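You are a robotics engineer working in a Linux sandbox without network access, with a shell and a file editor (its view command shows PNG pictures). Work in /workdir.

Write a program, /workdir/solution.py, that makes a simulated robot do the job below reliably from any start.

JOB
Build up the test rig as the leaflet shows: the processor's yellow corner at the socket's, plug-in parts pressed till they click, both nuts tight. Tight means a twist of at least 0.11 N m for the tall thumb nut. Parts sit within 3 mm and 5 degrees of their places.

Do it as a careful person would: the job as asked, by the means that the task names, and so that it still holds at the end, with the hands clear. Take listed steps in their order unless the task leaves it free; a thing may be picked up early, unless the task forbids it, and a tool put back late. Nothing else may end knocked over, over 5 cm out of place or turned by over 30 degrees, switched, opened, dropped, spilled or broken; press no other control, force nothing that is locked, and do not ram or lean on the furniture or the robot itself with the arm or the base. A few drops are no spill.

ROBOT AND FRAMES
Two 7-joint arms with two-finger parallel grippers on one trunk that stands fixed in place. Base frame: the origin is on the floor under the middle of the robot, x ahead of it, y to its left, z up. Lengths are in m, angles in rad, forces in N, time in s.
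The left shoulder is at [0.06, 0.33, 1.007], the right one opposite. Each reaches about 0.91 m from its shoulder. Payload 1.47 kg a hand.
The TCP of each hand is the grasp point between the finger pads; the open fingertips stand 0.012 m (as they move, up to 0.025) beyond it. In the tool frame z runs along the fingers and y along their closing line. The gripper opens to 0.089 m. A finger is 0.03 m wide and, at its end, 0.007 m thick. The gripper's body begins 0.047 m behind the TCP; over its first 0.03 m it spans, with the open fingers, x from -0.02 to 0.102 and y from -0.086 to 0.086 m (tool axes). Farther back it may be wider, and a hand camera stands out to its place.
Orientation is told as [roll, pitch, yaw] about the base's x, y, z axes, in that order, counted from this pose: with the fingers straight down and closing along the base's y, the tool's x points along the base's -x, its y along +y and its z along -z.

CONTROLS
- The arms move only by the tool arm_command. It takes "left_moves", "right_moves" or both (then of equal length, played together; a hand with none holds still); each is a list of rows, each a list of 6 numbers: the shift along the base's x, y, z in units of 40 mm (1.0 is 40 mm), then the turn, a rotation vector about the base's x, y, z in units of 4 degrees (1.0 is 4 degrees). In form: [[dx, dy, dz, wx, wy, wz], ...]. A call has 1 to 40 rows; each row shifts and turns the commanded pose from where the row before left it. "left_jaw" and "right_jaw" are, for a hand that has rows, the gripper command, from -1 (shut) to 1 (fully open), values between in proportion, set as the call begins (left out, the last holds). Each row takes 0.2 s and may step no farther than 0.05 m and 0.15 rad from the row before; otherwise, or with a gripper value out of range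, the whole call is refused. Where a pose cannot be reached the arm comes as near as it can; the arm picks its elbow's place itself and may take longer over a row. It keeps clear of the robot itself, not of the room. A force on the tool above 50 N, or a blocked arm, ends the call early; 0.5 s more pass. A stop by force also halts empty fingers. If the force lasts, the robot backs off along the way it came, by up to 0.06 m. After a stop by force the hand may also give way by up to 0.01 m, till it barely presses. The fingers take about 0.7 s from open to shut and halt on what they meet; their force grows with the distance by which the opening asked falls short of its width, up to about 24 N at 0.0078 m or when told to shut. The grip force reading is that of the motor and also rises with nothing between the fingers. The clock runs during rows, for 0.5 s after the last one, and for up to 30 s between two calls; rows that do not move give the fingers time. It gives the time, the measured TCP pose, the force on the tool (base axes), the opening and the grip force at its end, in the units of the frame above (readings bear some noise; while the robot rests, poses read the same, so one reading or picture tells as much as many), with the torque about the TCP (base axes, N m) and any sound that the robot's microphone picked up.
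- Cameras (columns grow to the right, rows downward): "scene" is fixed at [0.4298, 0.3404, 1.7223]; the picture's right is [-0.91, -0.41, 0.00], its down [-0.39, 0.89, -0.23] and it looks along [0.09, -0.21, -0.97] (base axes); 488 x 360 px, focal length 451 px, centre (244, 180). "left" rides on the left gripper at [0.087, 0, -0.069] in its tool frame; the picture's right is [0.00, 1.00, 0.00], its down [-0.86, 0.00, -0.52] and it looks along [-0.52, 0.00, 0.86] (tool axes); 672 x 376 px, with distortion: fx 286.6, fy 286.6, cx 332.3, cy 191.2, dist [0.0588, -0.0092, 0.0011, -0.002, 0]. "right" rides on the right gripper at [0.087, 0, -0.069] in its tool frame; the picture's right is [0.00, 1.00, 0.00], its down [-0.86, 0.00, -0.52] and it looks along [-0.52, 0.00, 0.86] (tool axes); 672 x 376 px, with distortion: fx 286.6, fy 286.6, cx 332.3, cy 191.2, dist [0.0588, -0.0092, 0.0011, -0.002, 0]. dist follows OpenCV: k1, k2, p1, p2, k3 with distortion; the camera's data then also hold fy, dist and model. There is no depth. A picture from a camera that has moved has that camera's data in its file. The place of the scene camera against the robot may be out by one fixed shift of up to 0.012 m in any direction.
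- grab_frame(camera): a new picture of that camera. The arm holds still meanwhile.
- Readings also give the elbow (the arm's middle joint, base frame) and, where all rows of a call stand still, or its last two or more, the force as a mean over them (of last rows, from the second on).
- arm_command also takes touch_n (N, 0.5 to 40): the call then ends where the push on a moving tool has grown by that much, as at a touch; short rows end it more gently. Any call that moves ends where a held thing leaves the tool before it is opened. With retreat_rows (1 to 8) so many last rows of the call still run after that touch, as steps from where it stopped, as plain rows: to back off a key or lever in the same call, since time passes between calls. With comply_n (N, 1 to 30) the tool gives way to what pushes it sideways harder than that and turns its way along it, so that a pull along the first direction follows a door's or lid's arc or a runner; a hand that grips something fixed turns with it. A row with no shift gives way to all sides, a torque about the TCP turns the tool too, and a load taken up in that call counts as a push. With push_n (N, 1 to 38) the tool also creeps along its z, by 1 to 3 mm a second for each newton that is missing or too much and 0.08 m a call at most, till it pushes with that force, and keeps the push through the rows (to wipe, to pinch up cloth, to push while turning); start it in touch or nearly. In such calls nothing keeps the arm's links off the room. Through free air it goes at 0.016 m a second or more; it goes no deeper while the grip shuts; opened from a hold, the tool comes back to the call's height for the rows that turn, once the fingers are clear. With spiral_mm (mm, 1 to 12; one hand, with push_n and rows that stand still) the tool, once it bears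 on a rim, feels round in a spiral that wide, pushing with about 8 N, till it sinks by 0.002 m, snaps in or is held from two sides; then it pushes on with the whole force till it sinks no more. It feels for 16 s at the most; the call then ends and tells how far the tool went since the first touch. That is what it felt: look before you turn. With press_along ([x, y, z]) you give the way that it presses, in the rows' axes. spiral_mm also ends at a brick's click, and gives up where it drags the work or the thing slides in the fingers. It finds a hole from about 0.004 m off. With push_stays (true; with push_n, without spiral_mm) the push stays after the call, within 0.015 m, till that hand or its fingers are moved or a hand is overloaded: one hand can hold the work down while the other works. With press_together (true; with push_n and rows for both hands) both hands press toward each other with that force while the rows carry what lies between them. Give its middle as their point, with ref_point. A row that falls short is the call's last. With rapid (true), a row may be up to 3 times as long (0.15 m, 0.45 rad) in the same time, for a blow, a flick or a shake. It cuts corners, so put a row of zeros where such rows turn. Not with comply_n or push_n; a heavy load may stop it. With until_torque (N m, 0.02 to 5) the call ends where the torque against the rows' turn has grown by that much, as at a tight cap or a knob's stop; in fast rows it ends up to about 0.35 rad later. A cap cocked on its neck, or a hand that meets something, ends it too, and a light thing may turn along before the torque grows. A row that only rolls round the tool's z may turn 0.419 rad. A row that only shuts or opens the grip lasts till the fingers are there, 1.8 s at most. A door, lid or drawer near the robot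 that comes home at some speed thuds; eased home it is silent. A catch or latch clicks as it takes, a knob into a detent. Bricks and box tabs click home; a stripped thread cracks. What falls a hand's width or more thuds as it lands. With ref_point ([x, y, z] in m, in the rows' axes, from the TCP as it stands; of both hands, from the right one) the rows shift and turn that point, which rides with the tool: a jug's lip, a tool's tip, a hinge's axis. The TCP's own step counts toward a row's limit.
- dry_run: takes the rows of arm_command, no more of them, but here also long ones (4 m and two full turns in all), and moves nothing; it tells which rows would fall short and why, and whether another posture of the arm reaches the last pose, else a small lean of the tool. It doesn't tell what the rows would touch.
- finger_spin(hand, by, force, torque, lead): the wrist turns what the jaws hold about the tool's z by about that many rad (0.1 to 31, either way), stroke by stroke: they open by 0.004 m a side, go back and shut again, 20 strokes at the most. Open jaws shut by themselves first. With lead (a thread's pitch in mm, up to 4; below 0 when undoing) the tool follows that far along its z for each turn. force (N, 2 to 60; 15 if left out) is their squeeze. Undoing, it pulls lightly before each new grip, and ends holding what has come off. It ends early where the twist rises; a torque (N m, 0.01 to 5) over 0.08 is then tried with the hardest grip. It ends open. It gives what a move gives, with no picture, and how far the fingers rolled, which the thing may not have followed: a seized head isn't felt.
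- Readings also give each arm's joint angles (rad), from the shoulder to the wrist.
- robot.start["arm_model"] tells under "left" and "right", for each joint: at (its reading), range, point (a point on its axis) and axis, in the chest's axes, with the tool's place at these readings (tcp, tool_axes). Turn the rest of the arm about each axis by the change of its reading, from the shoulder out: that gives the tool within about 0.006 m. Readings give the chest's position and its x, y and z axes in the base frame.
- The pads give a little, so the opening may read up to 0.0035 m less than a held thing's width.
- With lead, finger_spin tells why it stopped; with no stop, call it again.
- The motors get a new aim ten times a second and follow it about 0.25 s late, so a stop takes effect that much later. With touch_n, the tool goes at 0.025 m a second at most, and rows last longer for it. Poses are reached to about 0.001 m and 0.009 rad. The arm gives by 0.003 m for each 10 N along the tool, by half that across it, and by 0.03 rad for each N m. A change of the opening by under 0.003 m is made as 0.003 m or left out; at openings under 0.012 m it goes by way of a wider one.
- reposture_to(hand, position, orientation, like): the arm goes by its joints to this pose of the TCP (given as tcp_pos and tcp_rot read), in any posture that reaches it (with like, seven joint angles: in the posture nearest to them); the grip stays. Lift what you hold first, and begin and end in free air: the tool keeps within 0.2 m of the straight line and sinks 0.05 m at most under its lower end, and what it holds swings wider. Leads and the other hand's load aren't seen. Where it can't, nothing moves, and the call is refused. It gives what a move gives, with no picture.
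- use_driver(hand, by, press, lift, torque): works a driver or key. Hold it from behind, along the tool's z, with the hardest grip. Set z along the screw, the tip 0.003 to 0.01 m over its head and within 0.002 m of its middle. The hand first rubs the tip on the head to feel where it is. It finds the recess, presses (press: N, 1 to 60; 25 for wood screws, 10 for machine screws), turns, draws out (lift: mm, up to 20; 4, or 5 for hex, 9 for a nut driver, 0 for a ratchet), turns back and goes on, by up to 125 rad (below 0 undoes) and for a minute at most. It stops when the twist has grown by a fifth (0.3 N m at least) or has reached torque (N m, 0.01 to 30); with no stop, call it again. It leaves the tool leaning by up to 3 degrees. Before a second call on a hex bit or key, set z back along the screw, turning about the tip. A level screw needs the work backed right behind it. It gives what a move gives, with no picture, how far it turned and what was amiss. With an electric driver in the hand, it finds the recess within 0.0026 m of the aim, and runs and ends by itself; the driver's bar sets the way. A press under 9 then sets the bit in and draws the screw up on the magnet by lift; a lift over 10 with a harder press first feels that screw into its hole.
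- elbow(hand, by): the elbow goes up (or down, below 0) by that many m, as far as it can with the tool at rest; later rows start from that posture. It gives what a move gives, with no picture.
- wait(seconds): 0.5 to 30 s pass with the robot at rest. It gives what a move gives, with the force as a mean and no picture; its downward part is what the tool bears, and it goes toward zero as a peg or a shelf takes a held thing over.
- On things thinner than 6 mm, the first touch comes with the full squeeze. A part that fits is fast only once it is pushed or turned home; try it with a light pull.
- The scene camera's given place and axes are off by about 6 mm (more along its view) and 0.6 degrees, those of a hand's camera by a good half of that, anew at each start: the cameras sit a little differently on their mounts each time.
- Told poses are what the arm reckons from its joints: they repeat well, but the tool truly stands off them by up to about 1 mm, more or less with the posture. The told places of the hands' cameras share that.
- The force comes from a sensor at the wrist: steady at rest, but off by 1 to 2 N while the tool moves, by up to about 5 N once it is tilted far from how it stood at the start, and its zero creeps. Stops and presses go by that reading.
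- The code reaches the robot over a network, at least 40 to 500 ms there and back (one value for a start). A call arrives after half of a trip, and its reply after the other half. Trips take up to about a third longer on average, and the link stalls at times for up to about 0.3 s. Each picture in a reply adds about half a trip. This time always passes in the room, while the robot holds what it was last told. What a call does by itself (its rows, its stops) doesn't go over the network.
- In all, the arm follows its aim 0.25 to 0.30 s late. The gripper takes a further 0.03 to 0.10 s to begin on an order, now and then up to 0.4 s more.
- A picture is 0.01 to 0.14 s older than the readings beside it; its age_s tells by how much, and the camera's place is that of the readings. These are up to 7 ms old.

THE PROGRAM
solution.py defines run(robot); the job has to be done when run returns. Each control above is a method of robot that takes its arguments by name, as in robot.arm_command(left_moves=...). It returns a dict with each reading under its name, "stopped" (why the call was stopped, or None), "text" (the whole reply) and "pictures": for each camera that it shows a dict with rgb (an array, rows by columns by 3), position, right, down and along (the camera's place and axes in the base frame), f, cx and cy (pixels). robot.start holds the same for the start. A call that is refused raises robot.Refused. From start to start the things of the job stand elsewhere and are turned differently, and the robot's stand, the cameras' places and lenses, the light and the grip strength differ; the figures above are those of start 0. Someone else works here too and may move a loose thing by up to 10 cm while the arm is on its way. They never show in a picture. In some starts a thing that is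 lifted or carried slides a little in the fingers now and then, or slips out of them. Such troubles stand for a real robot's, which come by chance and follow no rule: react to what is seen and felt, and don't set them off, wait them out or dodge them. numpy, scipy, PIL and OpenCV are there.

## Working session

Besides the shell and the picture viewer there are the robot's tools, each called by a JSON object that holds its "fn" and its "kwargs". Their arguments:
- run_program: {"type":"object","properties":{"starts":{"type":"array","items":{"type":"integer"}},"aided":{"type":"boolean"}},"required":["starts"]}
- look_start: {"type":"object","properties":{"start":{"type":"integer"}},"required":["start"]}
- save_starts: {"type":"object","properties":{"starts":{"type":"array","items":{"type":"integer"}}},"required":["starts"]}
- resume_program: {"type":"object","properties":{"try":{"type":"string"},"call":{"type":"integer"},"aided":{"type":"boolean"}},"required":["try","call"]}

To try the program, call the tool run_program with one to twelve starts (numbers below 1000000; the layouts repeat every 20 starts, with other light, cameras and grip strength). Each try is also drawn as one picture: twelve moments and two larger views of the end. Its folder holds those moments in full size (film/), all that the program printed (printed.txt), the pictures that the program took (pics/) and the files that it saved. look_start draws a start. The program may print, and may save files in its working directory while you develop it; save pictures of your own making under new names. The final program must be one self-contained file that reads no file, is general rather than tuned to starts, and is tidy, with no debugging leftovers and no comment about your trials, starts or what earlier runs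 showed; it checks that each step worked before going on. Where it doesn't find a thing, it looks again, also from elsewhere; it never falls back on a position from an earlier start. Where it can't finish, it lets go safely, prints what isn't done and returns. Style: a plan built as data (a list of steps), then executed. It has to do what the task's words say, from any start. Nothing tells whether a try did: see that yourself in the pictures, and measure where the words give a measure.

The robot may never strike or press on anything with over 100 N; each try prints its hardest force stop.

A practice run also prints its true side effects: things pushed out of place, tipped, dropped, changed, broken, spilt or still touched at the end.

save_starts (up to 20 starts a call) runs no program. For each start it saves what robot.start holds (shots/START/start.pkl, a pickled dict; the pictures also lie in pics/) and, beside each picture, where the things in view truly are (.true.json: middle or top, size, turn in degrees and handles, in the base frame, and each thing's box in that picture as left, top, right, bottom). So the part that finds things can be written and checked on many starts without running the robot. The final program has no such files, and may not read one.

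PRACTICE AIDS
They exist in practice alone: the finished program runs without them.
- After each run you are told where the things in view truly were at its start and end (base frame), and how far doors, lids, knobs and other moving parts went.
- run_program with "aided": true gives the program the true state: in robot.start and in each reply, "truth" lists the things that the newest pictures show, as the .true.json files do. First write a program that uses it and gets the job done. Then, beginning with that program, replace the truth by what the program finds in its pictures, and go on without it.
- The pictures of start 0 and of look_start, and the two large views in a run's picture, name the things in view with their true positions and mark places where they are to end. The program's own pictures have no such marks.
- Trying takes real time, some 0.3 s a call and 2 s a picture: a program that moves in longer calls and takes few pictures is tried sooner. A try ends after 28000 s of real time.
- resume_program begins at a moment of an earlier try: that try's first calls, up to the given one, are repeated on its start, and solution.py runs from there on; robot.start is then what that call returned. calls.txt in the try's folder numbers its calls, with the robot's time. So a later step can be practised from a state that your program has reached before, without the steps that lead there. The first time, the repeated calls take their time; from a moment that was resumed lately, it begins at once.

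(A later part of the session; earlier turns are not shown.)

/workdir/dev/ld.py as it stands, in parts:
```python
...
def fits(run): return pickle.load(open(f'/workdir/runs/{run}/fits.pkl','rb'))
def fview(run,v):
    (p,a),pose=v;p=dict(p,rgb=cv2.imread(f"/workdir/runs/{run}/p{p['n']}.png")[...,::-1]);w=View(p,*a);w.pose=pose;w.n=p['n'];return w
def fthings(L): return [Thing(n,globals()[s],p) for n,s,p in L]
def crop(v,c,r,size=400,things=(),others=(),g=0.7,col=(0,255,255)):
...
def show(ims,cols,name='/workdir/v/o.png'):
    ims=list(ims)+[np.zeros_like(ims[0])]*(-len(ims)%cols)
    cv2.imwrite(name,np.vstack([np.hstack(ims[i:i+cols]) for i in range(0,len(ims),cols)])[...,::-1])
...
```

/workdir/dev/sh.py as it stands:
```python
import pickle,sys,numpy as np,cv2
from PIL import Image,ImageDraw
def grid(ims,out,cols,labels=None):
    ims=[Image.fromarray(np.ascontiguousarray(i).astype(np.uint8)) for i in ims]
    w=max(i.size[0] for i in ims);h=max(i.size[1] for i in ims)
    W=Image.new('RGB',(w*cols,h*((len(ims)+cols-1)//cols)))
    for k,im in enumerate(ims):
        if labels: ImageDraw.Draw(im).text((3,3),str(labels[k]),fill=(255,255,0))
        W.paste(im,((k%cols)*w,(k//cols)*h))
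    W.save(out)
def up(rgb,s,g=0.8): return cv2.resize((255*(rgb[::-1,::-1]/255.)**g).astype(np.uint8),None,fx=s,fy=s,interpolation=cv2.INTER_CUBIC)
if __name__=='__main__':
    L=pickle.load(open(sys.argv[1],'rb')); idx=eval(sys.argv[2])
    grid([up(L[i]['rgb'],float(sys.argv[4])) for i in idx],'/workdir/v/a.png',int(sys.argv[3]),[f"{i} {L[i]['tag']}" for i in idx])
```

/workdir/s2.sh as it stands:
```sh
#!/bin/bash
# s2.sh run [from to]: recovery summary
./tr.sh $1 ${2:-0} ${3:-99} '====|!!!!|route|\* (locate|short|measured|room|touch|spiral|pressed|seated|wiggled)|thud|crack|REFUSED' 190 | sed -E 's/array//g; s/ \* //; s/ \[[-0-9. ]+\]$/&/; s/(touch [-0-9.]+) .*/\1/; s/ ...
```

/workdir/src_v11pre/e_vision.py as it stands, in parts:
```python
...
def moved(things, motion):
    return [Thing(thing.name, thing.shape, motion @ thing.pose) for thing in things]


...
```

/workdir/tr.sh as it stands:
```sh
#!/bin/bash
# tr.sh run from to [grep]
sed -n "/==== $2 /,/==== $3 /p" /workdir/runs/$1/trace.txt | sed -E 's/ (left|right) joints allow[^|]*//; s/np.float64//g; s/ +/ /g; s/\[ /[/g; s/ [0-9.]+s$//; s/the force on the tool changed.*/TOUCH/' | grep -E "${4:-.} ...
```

```bash
cd /workdir; ./tr.sh 013_start8 2 3 '.' 190 | grep -v 'fit#\|search\| pic \|repo' | sed -n '1,75p'
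```

```text
==== 2 processor (call 168)
 route take install ('r', (2.3), 'w40.3/54.3', '', 'slant', 0, 0, array([0., 0., 24.]), array([0., 0., -1.]))
169 374s arm_ r [475.1 -53.5 875.5] F [-0.5 0.1 0.3] w 36.0 
171 377s arm_ r {'right_jaw': 0.22} [328.8 -198.8 874.9] F [0. 0.4 0.4] w 54.0 
173 379s arm_ r [328.5 -199.5 802.7] F [-0.1 0.3 0.6] w 54.0 
175 380s arm_ r [328.8 -199.3 791.8] F [-0.4 0.5 0.2] w 54.0 
177 382s arm_ r {'touch_n': 3.0} [329.2 -199.5 781.1] F [-0.1 0.1 0.2] w 54.0 
 * short -0.07
178 384s arm_ r {'right_jaw': -1.0} [329.1 -199.5 781.1] F [-0.2 0.2 0.4] w 40.0 
179 385s arm_ r [329.3 -199.6 789.9] F [-0.4 0.1 -0.1] w 40.0 
 * lifted [-0.3 0. -0.3]
180 387s arm_ r [328.7 -200.2 876. ] F [0.2 0.1 -0.1] w 40.0 
181 388s arm_ r [328.6 -200.3 848.9] F [0.2 0.3 0. ] w 40.0 
182 390s arm_ r {'right_jaw': 0.39} [328.1 -200.6 878.2] F [-0.4 0.4 0.2] w 62.0 
!!!! processor: DELIBERATE DROP
183 391s arm_ r {'right_jaw': -1.0} [328.3 -200.4 878.3] F [-0.3 0.4 0.2] w 0.0 
 * locate#82 q0.94 s740712 [328.18 -200.49 760.56] tilt 1
 route take install ('r', (2.3), 'w40.3/54.3', '', 'slant', 1, 0, array([0., 0., 25.]), array([0., 0., -1.]))
193 422s arm_ r {'right_jaw': 0.22} [328.3 -200.4 875.4] F [-0.4 0.2 0.4] w 54.0 
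195 424s arm_ r [328.5 -201.2 803. ] F [-0.2 0.4 0.4] w 54.0 
197 425s arm_ r [328.4 -200.7 792.4] F [0. 0.3 0.5] w 54.0 
199 427s arm_ r {'touch_n': 3.0} [328.3 -201. 782.9] F [-0.2 0.4 0. ] w 54.0 
 * short 0.16
200 429s arm_ r {'right_jaw': -1.0} [328.5 -200.7 784.2] F [-0.7 0.1 3.4] w 36.0 
201 430s arm_ r {'right_jaw': 0.22} [328.4 -200.8 783.2] F [-0.1 0.4 0.3] w 54.0 
202 431s arm_ r [328. -201. 803.7] F [-0.3 0.3 0.2] w 54.0 
203 433s arm_ r [327.9 -201.2 876.2] F [0.1 0.5 0.1] w 54.0 
211 444s arm_ r {'right_jaw': -0.55} [352.2 -148.6 1035.1] F [-0.2 0.4 0.1] w 20.0 
!!!! processor: the fingers did not close on it
 * locate#89 q0.88 s64179 [328.49 -200.33 760.39] tilt 0
 route take install ('r', (2.1), 'w40.3/54.3', '', 'slant', 0, 0, array([0., 0., 25.]), array([0., 0., -1.]))
224 492s arm_ r {'right_jaw': 0.22} [328.5 -200.2 874.9] F [0. 0.2 0.5] w 54.0 
226 494s arm_ r [328.7 -201. 803.2] F [-0.5 0.2 0.3] w 54.0 
228 496s arm_ r [328.4 -200.6 793. ] F [0. 0.4 0.1] w 54.0 
230 498s arm_ r {'touch_n': 3.0} [329.3 -200.8 783.6] F [-0.4 0.2 0.5] w 54.0 
 * short 0.21
231 500s arm_ r {'right_jaw': -1.0} [329.4 -200.7 784.3] F [-0.3 0.3 2.9] w 36.0 
232 501s arm_ r {'right_jaw': 0.22} [328.4 -200.7 782.9] F [0.1 0.4 0.1] w 54.0 
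233 502s arm_ r [328.2 -200.5 803.1] F [0. 0.4 0.2] w 54.0 
234 504s arm_ r [328.4 -200.4 875.9] F [-0.1 0. -0.1] w 54.0 
242 516s arm_ r {'right_jaw': -0.55} [352.2 -148.6 1034.8] F [-0.3 0.5 0.3] w 20.0 
!!!! processor: the fingers did not close on it
 * locate#96 q0.87 s65674 [329.6 -200.38 760.76] tilt 0
 route take set_down ('r', (3.1), 'w40.3/50.3', '', 'slant', 0, 0, array([0., 14., 19.]), array([-0., -0., -1.]))
255 584s arm_ r {'right_jaw': 0.13} [331.6 -186.9 875.3] F [-0.1 0.4 0.1] w 50.0 
257 586s arm_ r [331.8 -187.3 803.4] F [-0.3 0.4 0.4] w 50.0 
259 588s arm_ r [332.4 -186.9 792.4] F [-0.2 0.5 0.4] w 50.0 
261 590s arm_ r {'touch_n': 3.0} [332.7 -185.9 776.3] F [-0.6 0.3 0.5] w 50.0 
 * short -0.33
262 592s arm_ r {'right_jaw': -1.0} [332.2 -186.6 776. ] F [0.3 0.3 0.4] w 40.0 
263 593s arm_ r [332.5 -186.8 785.2] F [-0.1 0.5 -0.2] w 40.0 
 * lifted [0.5 0.2 -0.7]
264 595s arm_ r [332.9 -186.8 875.5] F [0. 0.1 -0.3] w 40.0 
266 603s arm_ r {'touch_n': 3.0} [596.4 0.3 764.4] F [0.1 0.3 0.3] w 40.0 stopped in row 23 (right hand): TOUCH
267 604s arm_ r {'touch_n': 2} [596.3 0.2 764.3] F [0. 0.1 0.4] w 40.0 stopped in row 3 (right hand): TOUCH
268 605s arm_ r {'right_jaw': 0.09} [596.2 0.2 764.2] F [-0.2 0.1 0.2] w 48.8 
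269 606s arm_ r [595.9 0. 809.9] F [-0.3 0.5 0.2] w 48.8 
270 608s arm_ r [596. -0. 875.4] F [-0.2 0.5 0.7] w 48.8 
 * locate#103 q0.99 s175398 [610.96 0.8 742.77] tilt 1
 route take install ('r', (4.9), 'w40.3/50.3', 'g', 'slant', 0, 1, array([-0., 15., 24.]), array([0., 0., -1.]))
282 655s arm_ r {'right_jaw': 0.13} [595.8 0.3 875.7] F [-0.6 0.3 0.2] w 48.8 
284 657s arm_ r [595.4 -0.2 785.4] F [-0.7 0.3 0.4] w 48.8 
286 659s arm_ r [594.7 0.3 773.7] F [-0.7 0.2 0.7] w 48.8 
288 660s arm_ r {'touch_n': 3.0} [594.9 -0.1 766.8] F [-0.4 0.4 0.4] w 48.8 
289 662s arm_ r {'touch_n': 2} [594.9 0.1 762.9] F [-0.6 0.1 1. ] w 48.8 stopped in row 6 (right hand): TOUCH
290 663s arm_ r [594.9 0.3 764. ] F [-0.2 0.1 0.2] w 48.8 
 * short 0.13
291 664s arm_ r {'right_jaw': -1.0} [595.6 0.1 765.8] F [-1.1 -0.5 3.8] w 36.0 
292 665s arm_ r {'right_jaw': 0.13} [595.2 0.4 764.4] F [-0.9 0.6 0.1] w 50.0 
293 667s arm_ r [595.4 0.3 785.5] F [-0.7 0.2 0.3] w 50.0 
294 668s arm_ r [594.9 0.4 875.1] F [-0.3 0.3 0.8] w 50.0 
302 683s arm_ r {'right_jaw': -0.55} [352.4 -148.7 1034.8] F [-0.4 0.3 0.3] w 20.0 
!!!! processor: the fingers did not close on it
 * locate#110 q1.00 s180848 [611.07 0.75 742.52] tilt 0
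 route take install ('r', (4.8), 'w40.3/50.3', 'g', 'slant', 0, 0, array([-16., -0., 24.]), array([0., 0., -1.]))
```

```bash
cd /workdir; for s in 9 11; do echo "#### $s"; ./s2.sh 013_start$s '[0-9]*' | cut -c1-260 | sed -E 's/, \(\[[^]]*\]\), \(\[[^]]*\]\)\)//g'; done | head -c 16000
```

```text
#### 9

==== 7 first memory module (call 40)
 route take install ('l', (0.7), 'w5.7/19.7', '', 'slant', 0, 0 | short -0.02
!!!! first memory module: DELIBERATE DROP
locate#30 q0.90 s2514539 [488.67 288.36 754.63] tilt 100
 route take hand_over install ('l', (10.8), 'w8.1/18.1', '', 'slant', 0, 80 ('r', (1.5), 'w5.7/15.7', '', 'slant', 100, 0, ([0., 0., 5 | short 3.32
!!!! first memory module: the fingers met something on the way to it
locate#37 q0.82 s350732 [489.03 288.45 752.91] tilt 97
 route take hand_over install ('l', (4.4), 'w34.3/44.3', '', 'slant', 0, 77 ('r', (0.5), 'w5.7/15.7', '', 'slant', 97, 0, ([0., 1., 38 | short 7.37
!!!! first memory module: the fingers met something on the way to it
locate#44 q0.82 s361157 [486.96 287.84 753.38] tilt 96
 route take hand_over install ('l', (4.8), 'w34.2/44.2', 'g', 'slant', 0, 76 ('r', (0.5), 'w5.7/15.7', '', 'slant', 96, 0, ([-0., -1.
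!!!! first memory module: it is not where it was
locate#49 q0.77 s366583 [479.76 287.77 752.92] tilt 96
 route take hand_over install ('l', (4.9), 'w34.2/44.2', 'g', 'slant', 0, 76 ('r', (0.5), 'w5.7/15.7', '', 'slant', 96, 0, ([-0., -1.
!!!! first memory module: stopped in row 2 (left hand): the force on the tool passed its limit at 52 N (the readings are from after the stop); the commanded pose is now the measured one
 route take hand_over install ('l', (4.9), 'w34.2/44.2', 'g', 'slant', 0, 76 ('r', (0.5), 'w5.7/15.7', '', 'slant', 96, 0, ([-0., -1.
!!!! first memory module: stopped in row 2 (left hand): the force on the tool passed its limit at 53 N (the readings are from after the stop); the commanded pose is now the measured one
 route take hand_over install ('l', (4.9), 'w34.2/44.2', 'g', 'slant', 0, 76 ('r', (0.5), 'w5.7/15.7', '', 'slant', 96, 0, ([-0., -1.
!!!! first memory module: stopped in row 2 (left hand): the force on the tool passed its limit at 54 N (the readings are from after the stop); the commanded pose is now the measured one
 route take hand_over install ('l', (4.9), 'w34.2/44.2', 'g', 'slant', 0, 76 ('r', (0.5), 'w5.7/15.7', '', 'slant', 96, 0, ([-0., -1.
!!!! first memory module: stopped in row 2 (left hand): the force on the tool passed its limit at 54 N (the readings are from after the stop); the commanded pose is now the measured one
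 route take hand_over install ('l', (5.0), 'w34.2/44.2', 'g', 'slant', 12, 76 ('r', (0.5), 'w5.7/15.7', '', 'slant', 96, 0, ([-0., -1.
!!!! first memory module: the left arm fell short
 route take hand_over install ('l', (5.5), 'w34.2/39.2', 'g', 'slant', 0, 76 ('r', (0.5), 'w5.7/15.7', '', 'slant', 96, 0, ([-0., -1.
!!!! first memory module: it is not where it was
!!!! FAILED first memory module 10 attempts failed
==== 8 second memory module (call 187)
 route take install ('l', (0.8), 'w5.7/19.7', '', 'slant', 0, 0
!!!! second memory module: the holder is not where it was
 route take install ('l', (0.8), 'w5.7/19.7', '', 'slant', 0, 0 | short 1.0
!!!! second memory module: DELIBERATE DROP
locate#79 q0.89 s1282217 [428.81 119.91 775.25] tilt 42
locate#88 q0.87 s1006753 [428.76 120.01 775.39] tilt 42
 route take hand_over install ('l', (5.8), 'w4.2/14.2', '', 'slant', 24, 41 ('r', (1.6), 'w5.7/15.7', '', 'slant', 46, 20, ([0., 3.,  | short 0.39
!!!! second memory module: the fingers did not close on it
locate#95 q0.87 s661512 [429.37 117.86 778.51] tilt 41
 route take install ('l', (5.5), 'w5.7/13.7', '', 'slant', 40, 5 | short 0.12 | touch 1.51 | wiggled | pressed -2.09
==== 9 clock module (call 297)
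 route take install ('l', (1.1), 'w5.2/19.2', '', 'slant', 0, 0 | short -0.05 | heard: thud
!!!! clock module: DELIBERATE DROP
locate#113 q0.92 s91122 [279.97 70.07 742.91] tilt 92
locate#124 q0.89 s138845 [279.63 70. 742.18] tilt 91
!!!! FAILED clock module there is no way to move it
==== 10 code display (call 329)
 route take install ('l', (1.1), 'w5.8/19.8', '', 'slant', 0, 0 | short -0.81
!!!! code display: DELIBERATE DROP
locate#131 q0.90 s12959 [346.66 334.15 764.68] tilt 2
 route take install ('l', (1.1), 'w5.8/19.8', '', 'slant', 2, 0 | short -0.26 | touch 0.65 | pressed -0.65
==== 11 start module (call 377)
 route take install ('l', (2.0), 'w13.9/27.9', '', 'slant', 0, 0 | short -0.1 | heard: thud
!!!! start module: DELIBERATE DROP
locate#149 q0.87 s70417 [339.44 270.09 756.62] tilt 88
locate#158 q0.78 s65745 [339.4 269.46 756.36] tilt 86
 route take hand_over install ('l', (8.9), 'w9.5/14.5', '', 'slant', 0, 68 ('r', (2.1), 'w13.9/23.9', '', 'slant', 88, 0, ([0., 0., 3 | short -0.26 | measured 0.94 [1.15 0.18 -2.03 0.4 2.16 -0.58] | room 4.897498 | tou
==== 12 beeper (call 450)
 route take install ('l', (2.9), 'w13.2/27.2', '', 'slant', 0, 0 | short 0.03 | heard: thud
!!!! beeper: DELIBERATE DROP
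locate#183 q0.94 s55514 [347.16 199.26 746.37] tilt 89
 route take set_down ('l', (4.8), 'w13.3/23.3', 'g', 'slant', 12, 2 | short -0.8
locate#190 q0.93 s48429 [588.88 -10.84 746.63] tilt 89
 route take hand_over install ('r', (9.1), 'w10.8/20.8', 'g', 'slant', 0, 69 ('l', (2.7), 'w13.2/23.2', '', 'slant', 89, 0, ([0., 0., | short 0.63 | REFUSED reposture_to it found no way there; nothing moved | measured 
==== 13 graphics card (call 548)
 route take install ('l', (0.6), 'w12.6/26.6', '', 'slant', 0, 0 | short -0.53
!!!! graphics card: DELIBERATE DROP
locate#215 q0.61 s297136 [507.32 298.78 772.24] tilt 38
!!!! FAILED graphics card there is no way to move it
==== 14 network card (call 572)
 route take install ('l', (8.8), 'w18.5/28.5', '', 'slant', 36, 36 | short 0.43
!!!! network card: DELIBERATE DROP
locate#222 q0.77 s485315 [571.39 236.6 753.89] tilt 106
locate#231 q0.76 s980489 [571.3 237.03 753.58] tilt 107
 route take hand_over install ('l', (4.6), 'w62.5/72.5', '', 'slant', 4, 87 ('r', (1.1), 'w2.7/12.7', '', 'slant', 107, 0, ([-1., -10., | short 1.2
!!!! network card: the fingers did not close on it
locate#238 q0.74 s726053 [584.96 217.18 751.19] tilt 100
 route take hand_over install ('l', (5.1), 'w18.5/28.5', '', 'slant', 13, 68 ('r', (1.9), 'w2.7/12.7', '', 'slant', 100, 0, ([-1., -10.,  | short -0.73 | measured 0.69 [1.12 0.26 -1.35 -0.04 0.57 0. ] | room 6.291789 | tou
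==== 15 flash drive (call 679)
 route take install ('l', (0.7), 'w4.6/18.6', '', 'slant', 0, 0
!!!! flash drive: it is not in its place
locate#261 q0.18 s-183 [496.86 227.52 805.33] tilt 137
locate#262 q0.69 s6487 [490.54 230.11 786.98] tilt 6
locate#273 q0.22 s-152 [503.67 227.2 804.35] tilt 140
 route take install ('l', (1.0), 'w4.6/18.6', '', 'slant', 6, 0 | short 0.02
!!!! flash drive: it did not come up
locate#280 q0.09 s-245 [505.63 218.36 800.8 ] tilt 127
locate#281 q0.12 s-123 [516.45 241.28 839.53] tilt 4
locate#282 q0.07 s-219 [497.49 78.87 788.35] tilt 153
locate#283 q0.39 s-6 [294.46 282.05 712.38] tilt 152
locate#284 q0.01 s-475 [512.87 462.23 744.57] tilt 39
locate#285 q0.00 s-0 [326.31 94.47 731.31] tilt 72
locate#286 q0.00 s-236 [268.12 468.14 824.2 ] tilt 171
locate#287 q0.35 s-17 [546.38 -103.77 742.1 ] tilt 5
locate#288 q0.48 s12 [387.11 -20.06 789.55] tilt 87
locate#299 q0.46 s36 [368.85 -0.61 754.78] tilt 87
 route take hand_over install ('r', (10.4), 'w4.6/14.6', 'g', 'slant', 12, 69 ('l', (1.0), 'w4.6/14.6', '', 'slant', 89, 0, ([0., 0., 94. | short -2.72
!!!! flash drive: the fingers did not close on it
locate#306 q0.73 s127 [392.04 -13.37 778.35] tilt 89
!!!! FAILED flash drive there is no way to move it
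!!!! cpu 904
#### 11

==== 7 first memory module (call 38)
 route take install ('l', (1.0), 'w5.7/19.7', '', 'slant', 0, 0 | short -0.0
!!!! first memory module: DELIBERATE DROP
locate#30 q0.72 s277187 [409.34 185.38 766.99] tilt 2
 route take install ('l', (1.0), 'w5.7/19.7', '', 'slant', 2, 0 | short -0.26 | touch 3.56 | spiral -0.54 | pressed -1.64
==== 8 second memory module (call 90)
 route take install ('l', (1.6), 'w5.7/19.7', '', 'slant', 0, 0
!!!! second memory module: it lies otherwise than planned
 route take install ('l', (1.6), 'w5.7/19.7', '', 'slant', 0, 0 | short 0.03
!!!! second memory module: DELIBERATE DROP
locate#50 q0.97 s235063 [368.33 182.53 764.27] tilt 0
 route take install ('l', (1.6), 'w5.7/19.7', '', 'slant', 0, 0 | short 0.03 | touch 2.9 | pressed -0.8
==== 9 clock module (call 144)
 route take install ('l', (1.1), 'w5.2/19.2', '', 'slant', 0, 0 | short 0.25
!!!! clock module: DELIBERATE DROP
locate#68 q0.85 s11741 [317.51 144.44 764.71] tilt 2
 route take install ('l', (1.2), 'w5.2/19.2', '', 'slant', 2, 0 | short 0.2 | touch 7.26 | spiral -0.64 | pressed -0.64
==== 10 code display (call 191)
 route take install ('l', (1.1), 'w5.8/19.8', '', 'slant', 0, 0 | short -0.22
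!!!! code display: DELIBERATE DROP
locate#86 q0.86 s47026 [311.86 223.63 767.89] tilt 12
 route take install ('r', (1.8), 'w5.8/19.8', '', 'slant', 12, 0 | short -0.42 | touch 0.86 | pressed -0.34
==== 11 start module (call 243)
 route take install ('l', (1.8), 'w13.9/27.9', '', 'slant', 0, 0 | short -0.39
!!!! start module: DELIBERATE DROP
locate#104 q0.92 s77810 [300.56 168. 754.31] tilt 88
locate#113 q0.91 s75815 [300.49 168.03 754.08] tilt 88
 route take hand_over install ('l', (5.4), 'w4.0/14.0', '', 'slant', 0, 68 ('r', (1.9), 'w13.9/23.9', '', 'slant', 88, 0, ([0., 0., 37.]) | short 0.21 | measured 0.94 [-0.96 0.04 -0.81 -0.2 -1.48 -0.15] | room 4.2886305 | 
==== 12 beeper (call 316)
 route take install ('r', (3.0), 'w13.2/27.2', '', 'slant', 0, 0 | short 0.08 | heard: thud
!!!! beeper: DELIBERATE DROP
locate#138 q0.79 s29354 [256.96 109.37 758.87] tilt 179
locate#147 q0.85 s30486 [256.93 109.57 758.89] tilt 180
 route take hand_over install ('l', (12.9), 'w12.6/22.6', '', 'slant', 12, 107 ('r', (7.0), 'w13.2/23.2', '', 'slant', 160, 20, ([-0., -4 | short -0.14 | measured 0.71 [0.76 0.08 0.09 3.08 -2.82 -0.66] | room 1.6078014 | t
==== 13 graphics card (call 390)
 route take install ('l', (0.7), 'w12.6/26.6', '', 'slant', 0, 0 | short -0.17 | heard: thud
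!!!! graphics card: DELIBERATE DROP
locate#172 q0.74 s2341410 [478.62 77.08 758.97] tilt 71
 route take hand_over install ('l', (5.7), 'w4.2/14.2', '', 'slant', 24, 60 ('r', (1.5), 'w12.6/22.6', '', 'slant', 70, 20, ([-5., 2. | short 6.39
!!!! graphics card: the fingers met something on the way to it
locate#179 q0.71 s2301537 [480.23 79.35 758.28] tilt 69
 route take hand_over install ('l', (6.7), 'w53.4/63.4', 'g', 'slant', 12, 50 ('r', (0.7), 'w12.6/22.6', '', 'slant', 69, 0, ([-6., - | short -1.67 | heard: thud 
!!!! graphics card: it slipped out of the fingers
locate#186 q0.35 s-53164 [445.61 79.36 739.58] tilt 81
locate#187 q0.74 s3254 [454.08 81.1 738.82] tilt 32
locate#198 q0.67 s253523 [452.71 82.93 765.6 ] tilt 45
 route take hand_over install ('r', (8.6), 'w7.9/17.9', '', 'slant', 24, 42 ('l', (1.5), 'w12.6/22.6', '', 'slant', 48, 20, ([-5., 2., | short 10.91
!!!! graphics card: the fingers met something on the way to it
locate#205 q0.59 s4614 [454.6 81.84 738.1 ] tilt 81
!!!! FAILED graphics card there is no way to move it
==== 14 network card (call 516)
 route take install ('l', (0.7), 'w2.7/16.7', '', 'slant', 1, 0 | short -0.22
!!!! network card: DELIBERATE DROP
locate#212 q0.71 s316572 [439.11 211.55 760.97] tilt 92
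locate#221 q0.73 s964816 [439.21 211.55 760.45] tilt 92
 route take hand_over install ('l', (3.3), 'w63.6/73.6', '', 'slant', 12, 84 ('r', (0.4), 'w2.7/12.7', '', 'slant', 92, 0, ([-1., -10., | short -0.03 | measured 0.64 [-2.25 0.67 1.58 0.03 -0.73 -0.22] | room 9.2174225 | 
==== 15 flash drive (call 588)
 route take install ('l', (1.0), 'w4.6/18.6', '', 'slant', 0, 0 | short 0.51
!!!! flash drive: DELIBERATE DROP
locate#246 q0.05 s-277 [441.38 60.66 770.98] tilt 65
locate#247 q0.74 s542 [513.49 100.35 742.29] tilt 84
locate#258 q0.50 s19159 [520.63 104.15 753.84] tilt 87
 route take hand_over install ('l', (3.3), 'w21.5/31.5', '', 'slant', 4, 67 ('r', (0.5), 'w4.6/14.6', '', 'slant', 87, 0, ([0., 0., 79.] | short 0.08
!!!! flash drive: the fingers did not close on it
locate#265 q0.07 s-271 [498.59 93.12 758.64] tilt 43
locate#266 q0.00 s-0 [437.32 144.68 737.92] tilt 93
locate#267 q0.46 s2615 [519.3 97.27 761.65] tilt 91
locate#278 q0.88 s2081 [512.4 104.55 750.92] tilt 90
locate#279 q0.06 s-307 [496.42 352.29 774.66] tilt 162
locate#280 q0.62 s0 [275.77 189.71 730.9 ] tilt 85
locate#291 q0.73 s0 [251.61 195.92 727.83] tilt 86
!!!! FAILED flash drive there is no way to move it
!!!! cpu 645
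```

```bash
cd /workdir; cat dev/ld.py dev/x.py dev/lf.py dev/x3.py dev/pl.py dev/ed.py
```

```text
import glob,pickle,sys
for f in sorted(glob.glob('/workdir/src/[a-z]_*.py')): exec(compile(open(f).read(),f,'exec'))
from sh import grid,up
np.set_printoptions(suppress=True,precision=2,linewidth=170)
def data5():
    L=pickle.load(open('/workdir/runs/005_start11/log.pkl','rb'));V=[]
    M={h:pickle.load(open(f'/workdir/dev/mount_{h}.pkl','rb')) for h in('left','right')};k={'left':0,'right':0}
    for p in L:
        h=p['hand'];d=M[h][0]
        if p['tag']=='rig': d=M[h][1][k[h]];k[h]+=1
        v=View(p,p['tool'],p['opening'],CAMERA_MOUNT@twist(np.r_[d[:3],d[3:]/1000]),np.array([1.06,1.02,1.005] if h=='left' else [1.04,1.037,1.05]));v.tag=p['tag'];v.tool=p['tool'];v.opening=p['opening'];v.hand=h;v.fingers=fingers(p["tool"],p["opening"]);V.append(v)
    return V
def ortho(V,T,xs,ys,z,s,gridmm=10):
    X,Y=np.meshgrid(np.arange(xs[1],xs[0],-s),np.arange(ys[1],ys[0],-s),indexing='ij')
    P=apply(T,np.stack([X,Y,np.full_like(X,z)],-1));st=[]
    for v in V:
        px=v.project(P);im=cv2.remap(v.image,px.astype(np.float32),None,cv2.INTER_CUBIC);im[~v.inside(px)]=np.nan
        im[(px[...,1]>235)&(np.abs(np.abs(px[...,0]-332)-130)<50)]=np.nan;st.append(im)
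    import warnings;warnings.simplefilter('ignore')
    im=np.nan_to_num(np.nanmedian(st,0));im=np.ascontiguousarray((255*np.clip(im/255,0,1)**0.65).astype(np.uint8))
    for x in range(int(np.ceil(xs[0]/gridmm))*gridmm,int(xs[1])+1,gridmm):
        r=int(round((xs[1]-x)/s));cv2.putText(im,str(x),(0,r-2),0,0.4,(255,255,0),1)
        for y in range(int(np.ceil(ys[0]/gridmm))*gridmm,int(ys[1])+1,gridmm):
            c=int(round((ys[1]-y)/s));cv2.circle(im,(c,r),1,(255,0,255),-1);cv2.putText(im,str(y),(c-10,10),0,0.4,(255,255,0),1)
    return im
def crops(V,c,r,n=6,size=330,g=0.65):
    out=[]
    for k,v in enumerate(V):
        p=v.project(np.array(c,float));d=length(v.pose[:3,3]-c);q=r/d*v.focal*1.15
        if not v.inside(p,q*0.4) or (p[1]>245 and abs(abs(p[0]-332)-140)<55): continue
        M=np.array([[-size/2/q,0,size/2+p[0]*size/2/q],[0,-size/2/q,size/2+p[1]*size/2/q]])
        im=cv2.warpAffine((255*(v.image/255)**g).astype(np.uint8),M,(size,size),flags=cv2.INTER_CUBIC)
        cv2.putText(im,str(k),(3,14),0,0.5,(255,255,0),1);out.append((d,im))
    out.sort(key=lambda t:t[0]);out=[o[1] for o in out[:n]]
    return out+[np.zeros((size,size,3))]*(n-len(out))
def world5():
    TP=at(379.5,183.3,740,2.31);TT=at(275,-206.8,740)
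    L=[('rig',RIG,at(380.5,-30.3,740,-3.22)),('holder',HOLDER,TP),('tray',TRAY,TT),('long',LONG_SINK,at(409.46,-288.7,746,5.5)@turned(y=90)),('square',SQUARE_SINK,at(538.14,-195.5,740,-4.6)),
    ('cpu',PROCESSOR,TT@at(0,0,18)),('cooler',COOLER,at(359.6,-214.1,740,1.33)),('nut',NUT,at(254.7,-257.6,748)),('nut2',NUT,at(293,-293.7,748)),('fan',FAN,at(475.4,-222.2,740,11.45)),
    ('m1',MEMORY,TP@at(-20,0,8)),('m2',MEMORY,TP@at(22,0,8)),('beeper',BEEPER,TP@at(-120,43,8)),('start',STARTER,TP@at(-120,-37,8)),('display',DISPLAY,TP@at(-70.2,43,8)@turned(y=-1.5)),('clock',CLOCK,TP@at(-70.2,-37,8)@turned(y=-1)),
    ('gfx',GRAPHICS,TP@at(120,6,8)@turned(y=-1.8)),('net',NETWORK,TP@at(68.2,38,8)@turned(y=-2)),('flash',FLASH,TP@at(68.2,-47,8)@turned(y=-1.7))]
    return [Thing(*l) for l in L]
def fits(run): return pickle.load(open(f'/workdir/runs/{run}/fits.pkl','rb'))
def fview(run,v):
    (p,a),pose=v;p=dict(p,rgb=cv2.imread(f"/workdir/runs/{run}/p{p['n']}.png")[...,::-1]);w=View(p,*a);w.pose=pose;w.n=p['n'];return w
def fthings(L): return [Thing(n,globals()[s],p) for n,s,p in L]
def crop(v,c,r,size=400,things=(),others=(),g=0.7,col=(0,255,255)):
    p=v.project(np.array(c,float));d=length(v.pose[:3,3]-c);q=r/d*v.focal;k=size/2/q
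    M=np.array([[k,0,size/2-p[0]*k],[0,k,size/2-p[1]*k]])
    im=cv2.warpAffine((255*np.clip(v.image/255,0,1)**g).astype(np.uint8),M,(size,size),flags=cv2.INTER_CUBIC)
    for t in things:
        e=Edges(v,t,[o for o in (*things,*others) if o is not t],2)
        if len(e.points):
            for x in e.pixels@M[:,:2].T+M[:,2]: cv2.circle(im,tuple(int(round(a)) for a in x),1,col,-1)
    cv2.putText(im,str(getattr(v,'n','')),(3,14),0,0.5,(255,255,0),1);return im
def show(ims,cols,name='/workdir/v/o.png'):
    ims=list(ims)+[np.zeros_like(ims[0])]*(-len(ims)%cols)
    cv2.imwrite(name,np.vstack([np.hstack(ims[i:i+cols]) for i in range(0,len(ims),cols)])[...,::-1])
def fshow(run,ks,r=40,size=330,both=True):
    F=fits(run);out=[]
    for k in ks:
        f=F[k];v=fview(run,f['views'][0]);T=moved(fthings(f['things']),f['motion'])
        if both: out.append(crop(v,T[0].middle,r,size))
        out.append(crop(v,T[0].middle,r,size,T,fthings(f['others'])))
    return out
class _U(pickle.Unpickler):
    def persistent_load(s,k): return globals().get(k)
def state(run,k):
    b=_U(open(f'/workdir/runs/{run}/state{k}.pkl','rb')).load()[0]
    for v in b.overviews: v.image=v.image.astype(np.float32)
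    b.arms[0].other,b.arms[1].other=b.arms[::-1]
    return b
def spotmap(b):
    seen,cov=mosaic(b.overviews,0);sh=sharpened(seen)
    im=np.clip(128+seen*200,0,255).astype(np.uint8);im2=np.clip(128+sh*600,0,255).astype(np.uint8)
    for c,p in b.free_spots(): cv2.circle(im,tuple(int(a) for a in ((p-AREA[0])/CELL)[::-1]),16,(255,0,0),1)
    return np.ascontiguousarray(im[::-1,::-1]),np.ascontiguousarray(im2[::-1,::-1])
def cases(run): return pickle.load(open(f'/workdir/runs/{run}/cases.pkl','rb'))
def truth_of(c):
    st=PLAN[c['step']];name=dict(processor='test processor',cooler='processor cooler').get(st.name,st.name.replace('first ','').replace('second ',''))
    m=[t for t in c.get('truth',[]) if name in t['name']]
    if len(m)>1:
        k=[t for t in fthings(c['things']) if t.shape is st.shape]
        if k: m=[max(m,key=lambda t:length(np.array(t['centre'])*1000-k[0].middle))]
    p=apply(c['last'],st.shape.middle)
    return min(m,key=lambda t:length(np.array(t['centre'])[:2]*1000-p[:2])) if m else None
def allcases(pat='011'):
    import os
    for d in sorted(glob.glob(f'/workdir/runs/{pat}*/cases.pkl')):
        run=d.split('/')[-2]
        for c in cases(run):
            if 'views' in c: yield run,c
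exec(open('/workdir/dev/ld.py').read())
def lshow(run,k,r,n=4,size=240):
    f=fits(run)[k];V=[fview(run,v) for v in f['views']];T=moved(fthings(f['things']),f['motion']);O=fthings(f['others'])
    return [crop(v,T[0].middle,r,size,T if i%2 else (),O) for v in V[:n] for i in (0,1)]
if __name__=='__main__':
    ims=lshow('012_start6',62,20,3)+lshow('012_start7',57,35,3)+lshow('012_start5',31,55,3)
    F=fits('012_start6');k=[i for i,f in enumerate(F) if f['who']=='measure'][-6];ims+=lshow('012_start6',k,28,3)
    show(ims,6)
import os;os.environ['OMP_NUM_THREADS']='1';os.environ['OPENBLAS_NUM_THREADS']='1'
exec(open('/workdir/dev/ld.py').read())
import time,multiprocessing as mp
cv2.setNumThreads(1)
def job(a):
    run,k=a.split('#');run=run.replace(':','_start');f=fits(run)[int(k)];V=[fview(run,v) for v in f['views']];T=fthings(f['things'])[0];O=fthings(f['others']);t=time.time()
    r=Locator(T.shape,V,O,f['corner']).find(f['last']);N=Thing('p',T.shape,r.pose)
    return f"{a} q{r.quality:.2f} s{r.score:.0f} {N.middle} tilt {np.arccos(r.pose[2,2].clip(-1,1))/DEG:.0f} moved {length(N.middle-T.middle):.1f} {angle_between(N.pose,T.pose):.0f} {time.time()-t:.0f}s",[crop(v,N.middle,length(T.shape.high-T.shape.low)*0.5+8,200,[N]*i,O) for v in best_views(V,N.middle,1) for i in (0,1)]
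if __name__=='__main__':
    with mp.Pool(2) as P: o=P.map(job,sys.argv[1:],1)
    for l,_ in o: print(l)
    show([i for _,I in o for i in I],min(8,2*len(o)))
exec(open('/workdir/dev/ld.py').read())
run,k=sys.argv[1].split('#');run=run.replace(':','_start');f=fits(run)[int(k)];T=fthings(f['things'])[0];O=fthings(f['others'])
st=[s for s in PLAN if s.shape is T.shape][0];b=state(run,int(sys.argv[2]))
P=pinches(T,st,O);print(len(P),sorted(set(round(r.width) for r in P)))
for r in P[:400:max(1,len(P[:400])//12)]:
    tool=T.pose@r.grip@at(z=-3)
    print(round(r.cost,1),round(r.width,1),r.grip[:3,1],r.grip[:3,2],[round(lifting(a,T,T.pose,r.grip),1) for a in b.arms],[round(clearance(tool,o,O),1) for o in (r.width,r.opening)])
import os;os.environ['OMP_NUM_THREADS']='1';os.environ['OPENBLAS_NUM_THREADS']='1'
exec(open('/workdir/dev/ld.py').read())
import time,multiprocessing as mp
cv2.setNumThreads(1)
KNOWN=pickle.load(open('/workdir/dev/known.pkl','rb'))
def desc(part,r):
    if not r: return '-'
    t=part.pose@r.grip
    return f"{r.cost:.1f}{r.arm.side[0]} w{r.width:.1f}{'g' if r.grounded else ''} sl{np.arccos(-t[2,2])/DEG:.0f}"
def setup(run,c):
    k=c['step'];b=state(run,0) if os.path.exists(f'/workdir/runs/{run}/state0.pkl') else None
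    return b
B={}
def job(rc):
    run,c=rc;k=c['step'];st=PLAN[k];b=B[run]
    O=fthings(c['things']);b.easel=Thing('easel',EASEL,at(O[0].pose[0,3]+245,O[0].pose[1,3],740));O=O+[b.easel];part=Thing(st.name,st.shape,KNOWN[run,k][1]);rig=O[0];arms=b.arms
    t0=time.time();d=by_holds(part,st,arms,O,to_seat(st,rig));t1=time.time()
    P=pinches(part,st,O[:-1]);t2=time.time()
    p=by_pinches(part,P,arms,O,to_seat(st,rig));t3=time.time()
    S=seatings(part,st,arms,rig,O);t4=time.time()
    h=by_handover(part,P,S,O,b.easel);t5=time.time()
    return f"{run[9:]}:{k:<2} z{part.middle[2]-740:3.0f} tilt{np.arccos(part.pose[2,2].clip(-1,1))/DEG:4.0f} | direct {desc(part,d)} | n{len(P)} pinch {desc(part,p)} | s{len(S)} hand {desc(part,h)} {h and round(h.onward.cost,1)} | {t1-t0:.0f} {t2-t1:.0f} {t3-t2:.0f} {t4-t3:.0f} {t5-t4:.0f}"
if __name__=='__main__':
    sel=sys.argv[1:];L=[(r,c) for r,c in allcases() if (r,c['step']) in KNOWN and (not sel or f"{r[9:]}:{c['step']}" in sel or f":{c['step']}" in sel)]
    b0=state('010_start18',0)
    for r,c in L:
        if r not in B:
            f=sorted(glob.glob(f'/workdir/runs/{r}/state*.pkl'))
            B[r]=state(r,int(f[0].split('state')[-1][:-4])) if f else b0
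    with mp.Pool(2) as P:
        for l in P.imap(job,sorted(L,key=lambda x:x[1]['step'])): print(l,flush=True)
def sub(f,*pairs):
    f='/workdir/'+f;s=open(f).read()
    for a,b in zip(pairs[::2],pairs[1::2]):
        assert s.count(a)==1,(f,s.count(a),a);s=s.replace(a,b)
    open(f,'w').write(s)
def between(f,a,b,new):
    f='/workdir/'+f;s=open(f).read();i=s.index(a);j=s.index(b,i+1) if b else len(s)
    open(f,'w').write(s[:i]+new+s[j:])
```

```bash
cd /workdir/dev; cat > x.py <<'E'
exec(open('/workdir/dev/ld.py').read())
def lshow(run,k,r,n=4,size=240):
    f=fits(run)[k];V=[fview(run,v) for v in f['views']];T=moved(fthings(f['things']),f['motion']);O=fthings(f['others'])
    V=(V*n)[:n]
    return [crop(v,T[0].middle,r,size,T if i%2 else (),O) for v in V for i in (0,1)]
if __name__=='__main__':
    ims=[]
    for a in sys.argv[2:]:
        run,k,r=a.split(',');ims+=lshow(run.replace(':','_start'),int(k),float(r),int(sys.argv[1]),260)
    show(ims,2*int(sys.argv[1]))
E
python x.py 3 013:9,30,85 013:9,44,85 013:9,215,90 013:8,163,35 013:9,124,50; cd ..;  ./tr.sh 013_start9 7 8 '.' 170 | grep -v 'fit#\|search\| pic ' | sed -n '14,90p' | grep -v repo
```

```text
53 116s arm_ l [471.2 289.8 855.4] F [0.6 0. -0.2] w 6.3 
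54 118s arm_ l {'left_jaw': -0.36} [471.2 289.5 885.3] F [0.3 0. 0.1] w 28.1 
!!!! first memory module: DELIBERATE DROP
55 119s arm_ l {'left_jaw': -1.0} [471.3 289.5 885.6] F [0.4 -0.1 0.3] w 0.0 
 * locate#30 q0.90 s2514539 [488.67 288.36 754.63] tilt 100
 route take hand_over install ('l', (10.8), 'w8.1/18.1', '', 'slant', 0, 80, array([-23., -2., -0.]), array([1. , -0. , 0.2])) ('r', (1.5), 'w5.7/15.7', '', 'slant', 100,
65 163s arm_ l {'left_jaw': -0.59} [476.1 285.5 875.7] F [0.4 -0.2 0.2] w 18.2 
67 166s arm_ l [476. 285.5 799.3] F [0.5 0.2 0.4] w 18.2 
69 168s arm_ l [476.3 285.5 788.2] F [0.3 0. 0.3] w 18.2 
71 171s arm_ l {'touch_n': 3.0} [477.1 285.8 783. ] F [0.3 0.2 0.4] w 18.2 stopped in row 2 (left hand): TOUCH
 * short 3.32
72 172s arm_ l {'left_jaw': -0.59} [476. 286. 783.4] F [0.3 0.3 0.3] w 18.2 
73 174s arm_ l [476.1 285.6 803.7] F [0.6 -0.2 0. ] w 18.2 
74 175s arm_ l [475.7 285.4 875.7] F [0.4 -0.1 0.1] w 18.2 
!!!! first memory module: the fingers met something on the way to it
 * locate#37 q0.82 s350732 [489.03 288.45 752.91] tilt 97
 route take hand_over install ('l', (4.4), 'w34.3/44.3', '', 'slant', 0, 77, array([-21., 51., 15.]), array([1. , -0. , 0.1])) ('r', (0.5), 'w5.7/15.7', '', 'slant', 97, 
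94 262s arm_ l {'left_jaw': -0.0} [485.6 339.9 875. ] F [0.7 0. 0.5] w 43.9 
96 264s arm_ l [485.5 339.9 800.1] F [-0.5 0.8 4.4] w 46.5 
98 267s arm_ l [484. 340.4 791.8] F [-1.5 1.6 10.3] w 47.9 
99 269s arm_ l [481.9 339.7 784.8] F [0.6 2.9 5.6] w 48.8 
101 271s arm_ l {'touch_n': 3.0} [483.2 339.3 782.3] F [-0.2 1.3 6. ] w 48.8 stopped in row 2 (left hand): TOUCH
 * short 7.37
102 272s arm_ l {'left_jaw': -0.0} [483. 339. 782.5] F [-0.1 2. 5.8] w 48.8 
103 274s arm_ l [481.8 337.8 805.3] F [-1.3 0.1 4.2] w 45.5 
104 276s arm_ l [480.6 336.5 874.3] F [0.7 -0.1 0.2] w 44.9 
106 280s arm_ l {'left_jaw': -0.55} [350.9 189.4 1035.4] F [0.6 0.2 0.2] w 19.5 
!!!! first memory module: the fingers met something on the way to it
 * locate#44 q0.82 s361157 [486.96 287.84 753.38] tilt 96
 route take hand_over install ('l', (4.8), 'w34.2/44.2', 'g', 'slant', 0, 76, array([-20., -50., 15.]), array([1. , -0. , 0.1])) ('r', (0.5), 'w5.7/15.7', '', 'slant', 96
125 362s arm_ l {'left_jaw': -0.01} [490.1 237.9 875. ] F [1. -0.5 0.2] w 43.6 
127 365s arm_ l [492.5 236.7 801.3] F [1.8 -0.2 5.8] w 49.2 
128 366s arm_ l [491.7 236.7 800.7] F [0.7 -0.4 10.9] w 49.5 
!!!! first memory module: it is not where it was
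130 369s arm_ l [487.3 237.5 869.6] F [0.6 -0.2 0.3] w 44.6 
131 371s arm_ l [491.9 236.9 875. ] F [0.6 -0.4 0.2] w 44.6 
 * locate#49 q0.77 s366583 [479.76 287.77 752.92] tilt 96
 route take hand_over install ('l', (4.9), 'w34.2/44.2', 'g', 'slant', 0, 76, array([-20., -50., 15.]), array([1. , -0. , 0.1])) ('r', (0.5), 'w5.7/15.7', '', 'slant', 96
141 419s arm_ l {'left_jaw': -0.01} [482.3 237.5 875.1] F [0.6 -0.5 0.2] w 44.6 
143 422s arm_ l [484. 237.2 800.2] F [3.3 0. 5.1] w 49.2 
145 425s arm_ l [485.4 237. 799.1] F [-5.1 2.6 28.5] w 50.2 
146 426s arm_ l [488.9 236.8 799.7] F [1.6 -0.3 4.7] w 56.1 stopped in row 2 (left hand): the force on the tool passed its limit at 52 N (the readings are from after the 
!!!! first memory module: stopped in row 2 (left hand): the force on the tool passed its limit at 52 N (the readings are from after the stop); the commanded pose is now t
 route take hand_over install ('l', (4.9), 'w34.2/44.2', 'g', 'slant', 0, 76, array([-20., -50., 15.]), array([1. , -0. , 0.1])) ('r', (0.5), 'w5.7/15.7', '', 'slant', 96
147 436s arm_ l [486.9 237.1 873.9] F [0.8 -0.1 0.3] w 50.5 
```

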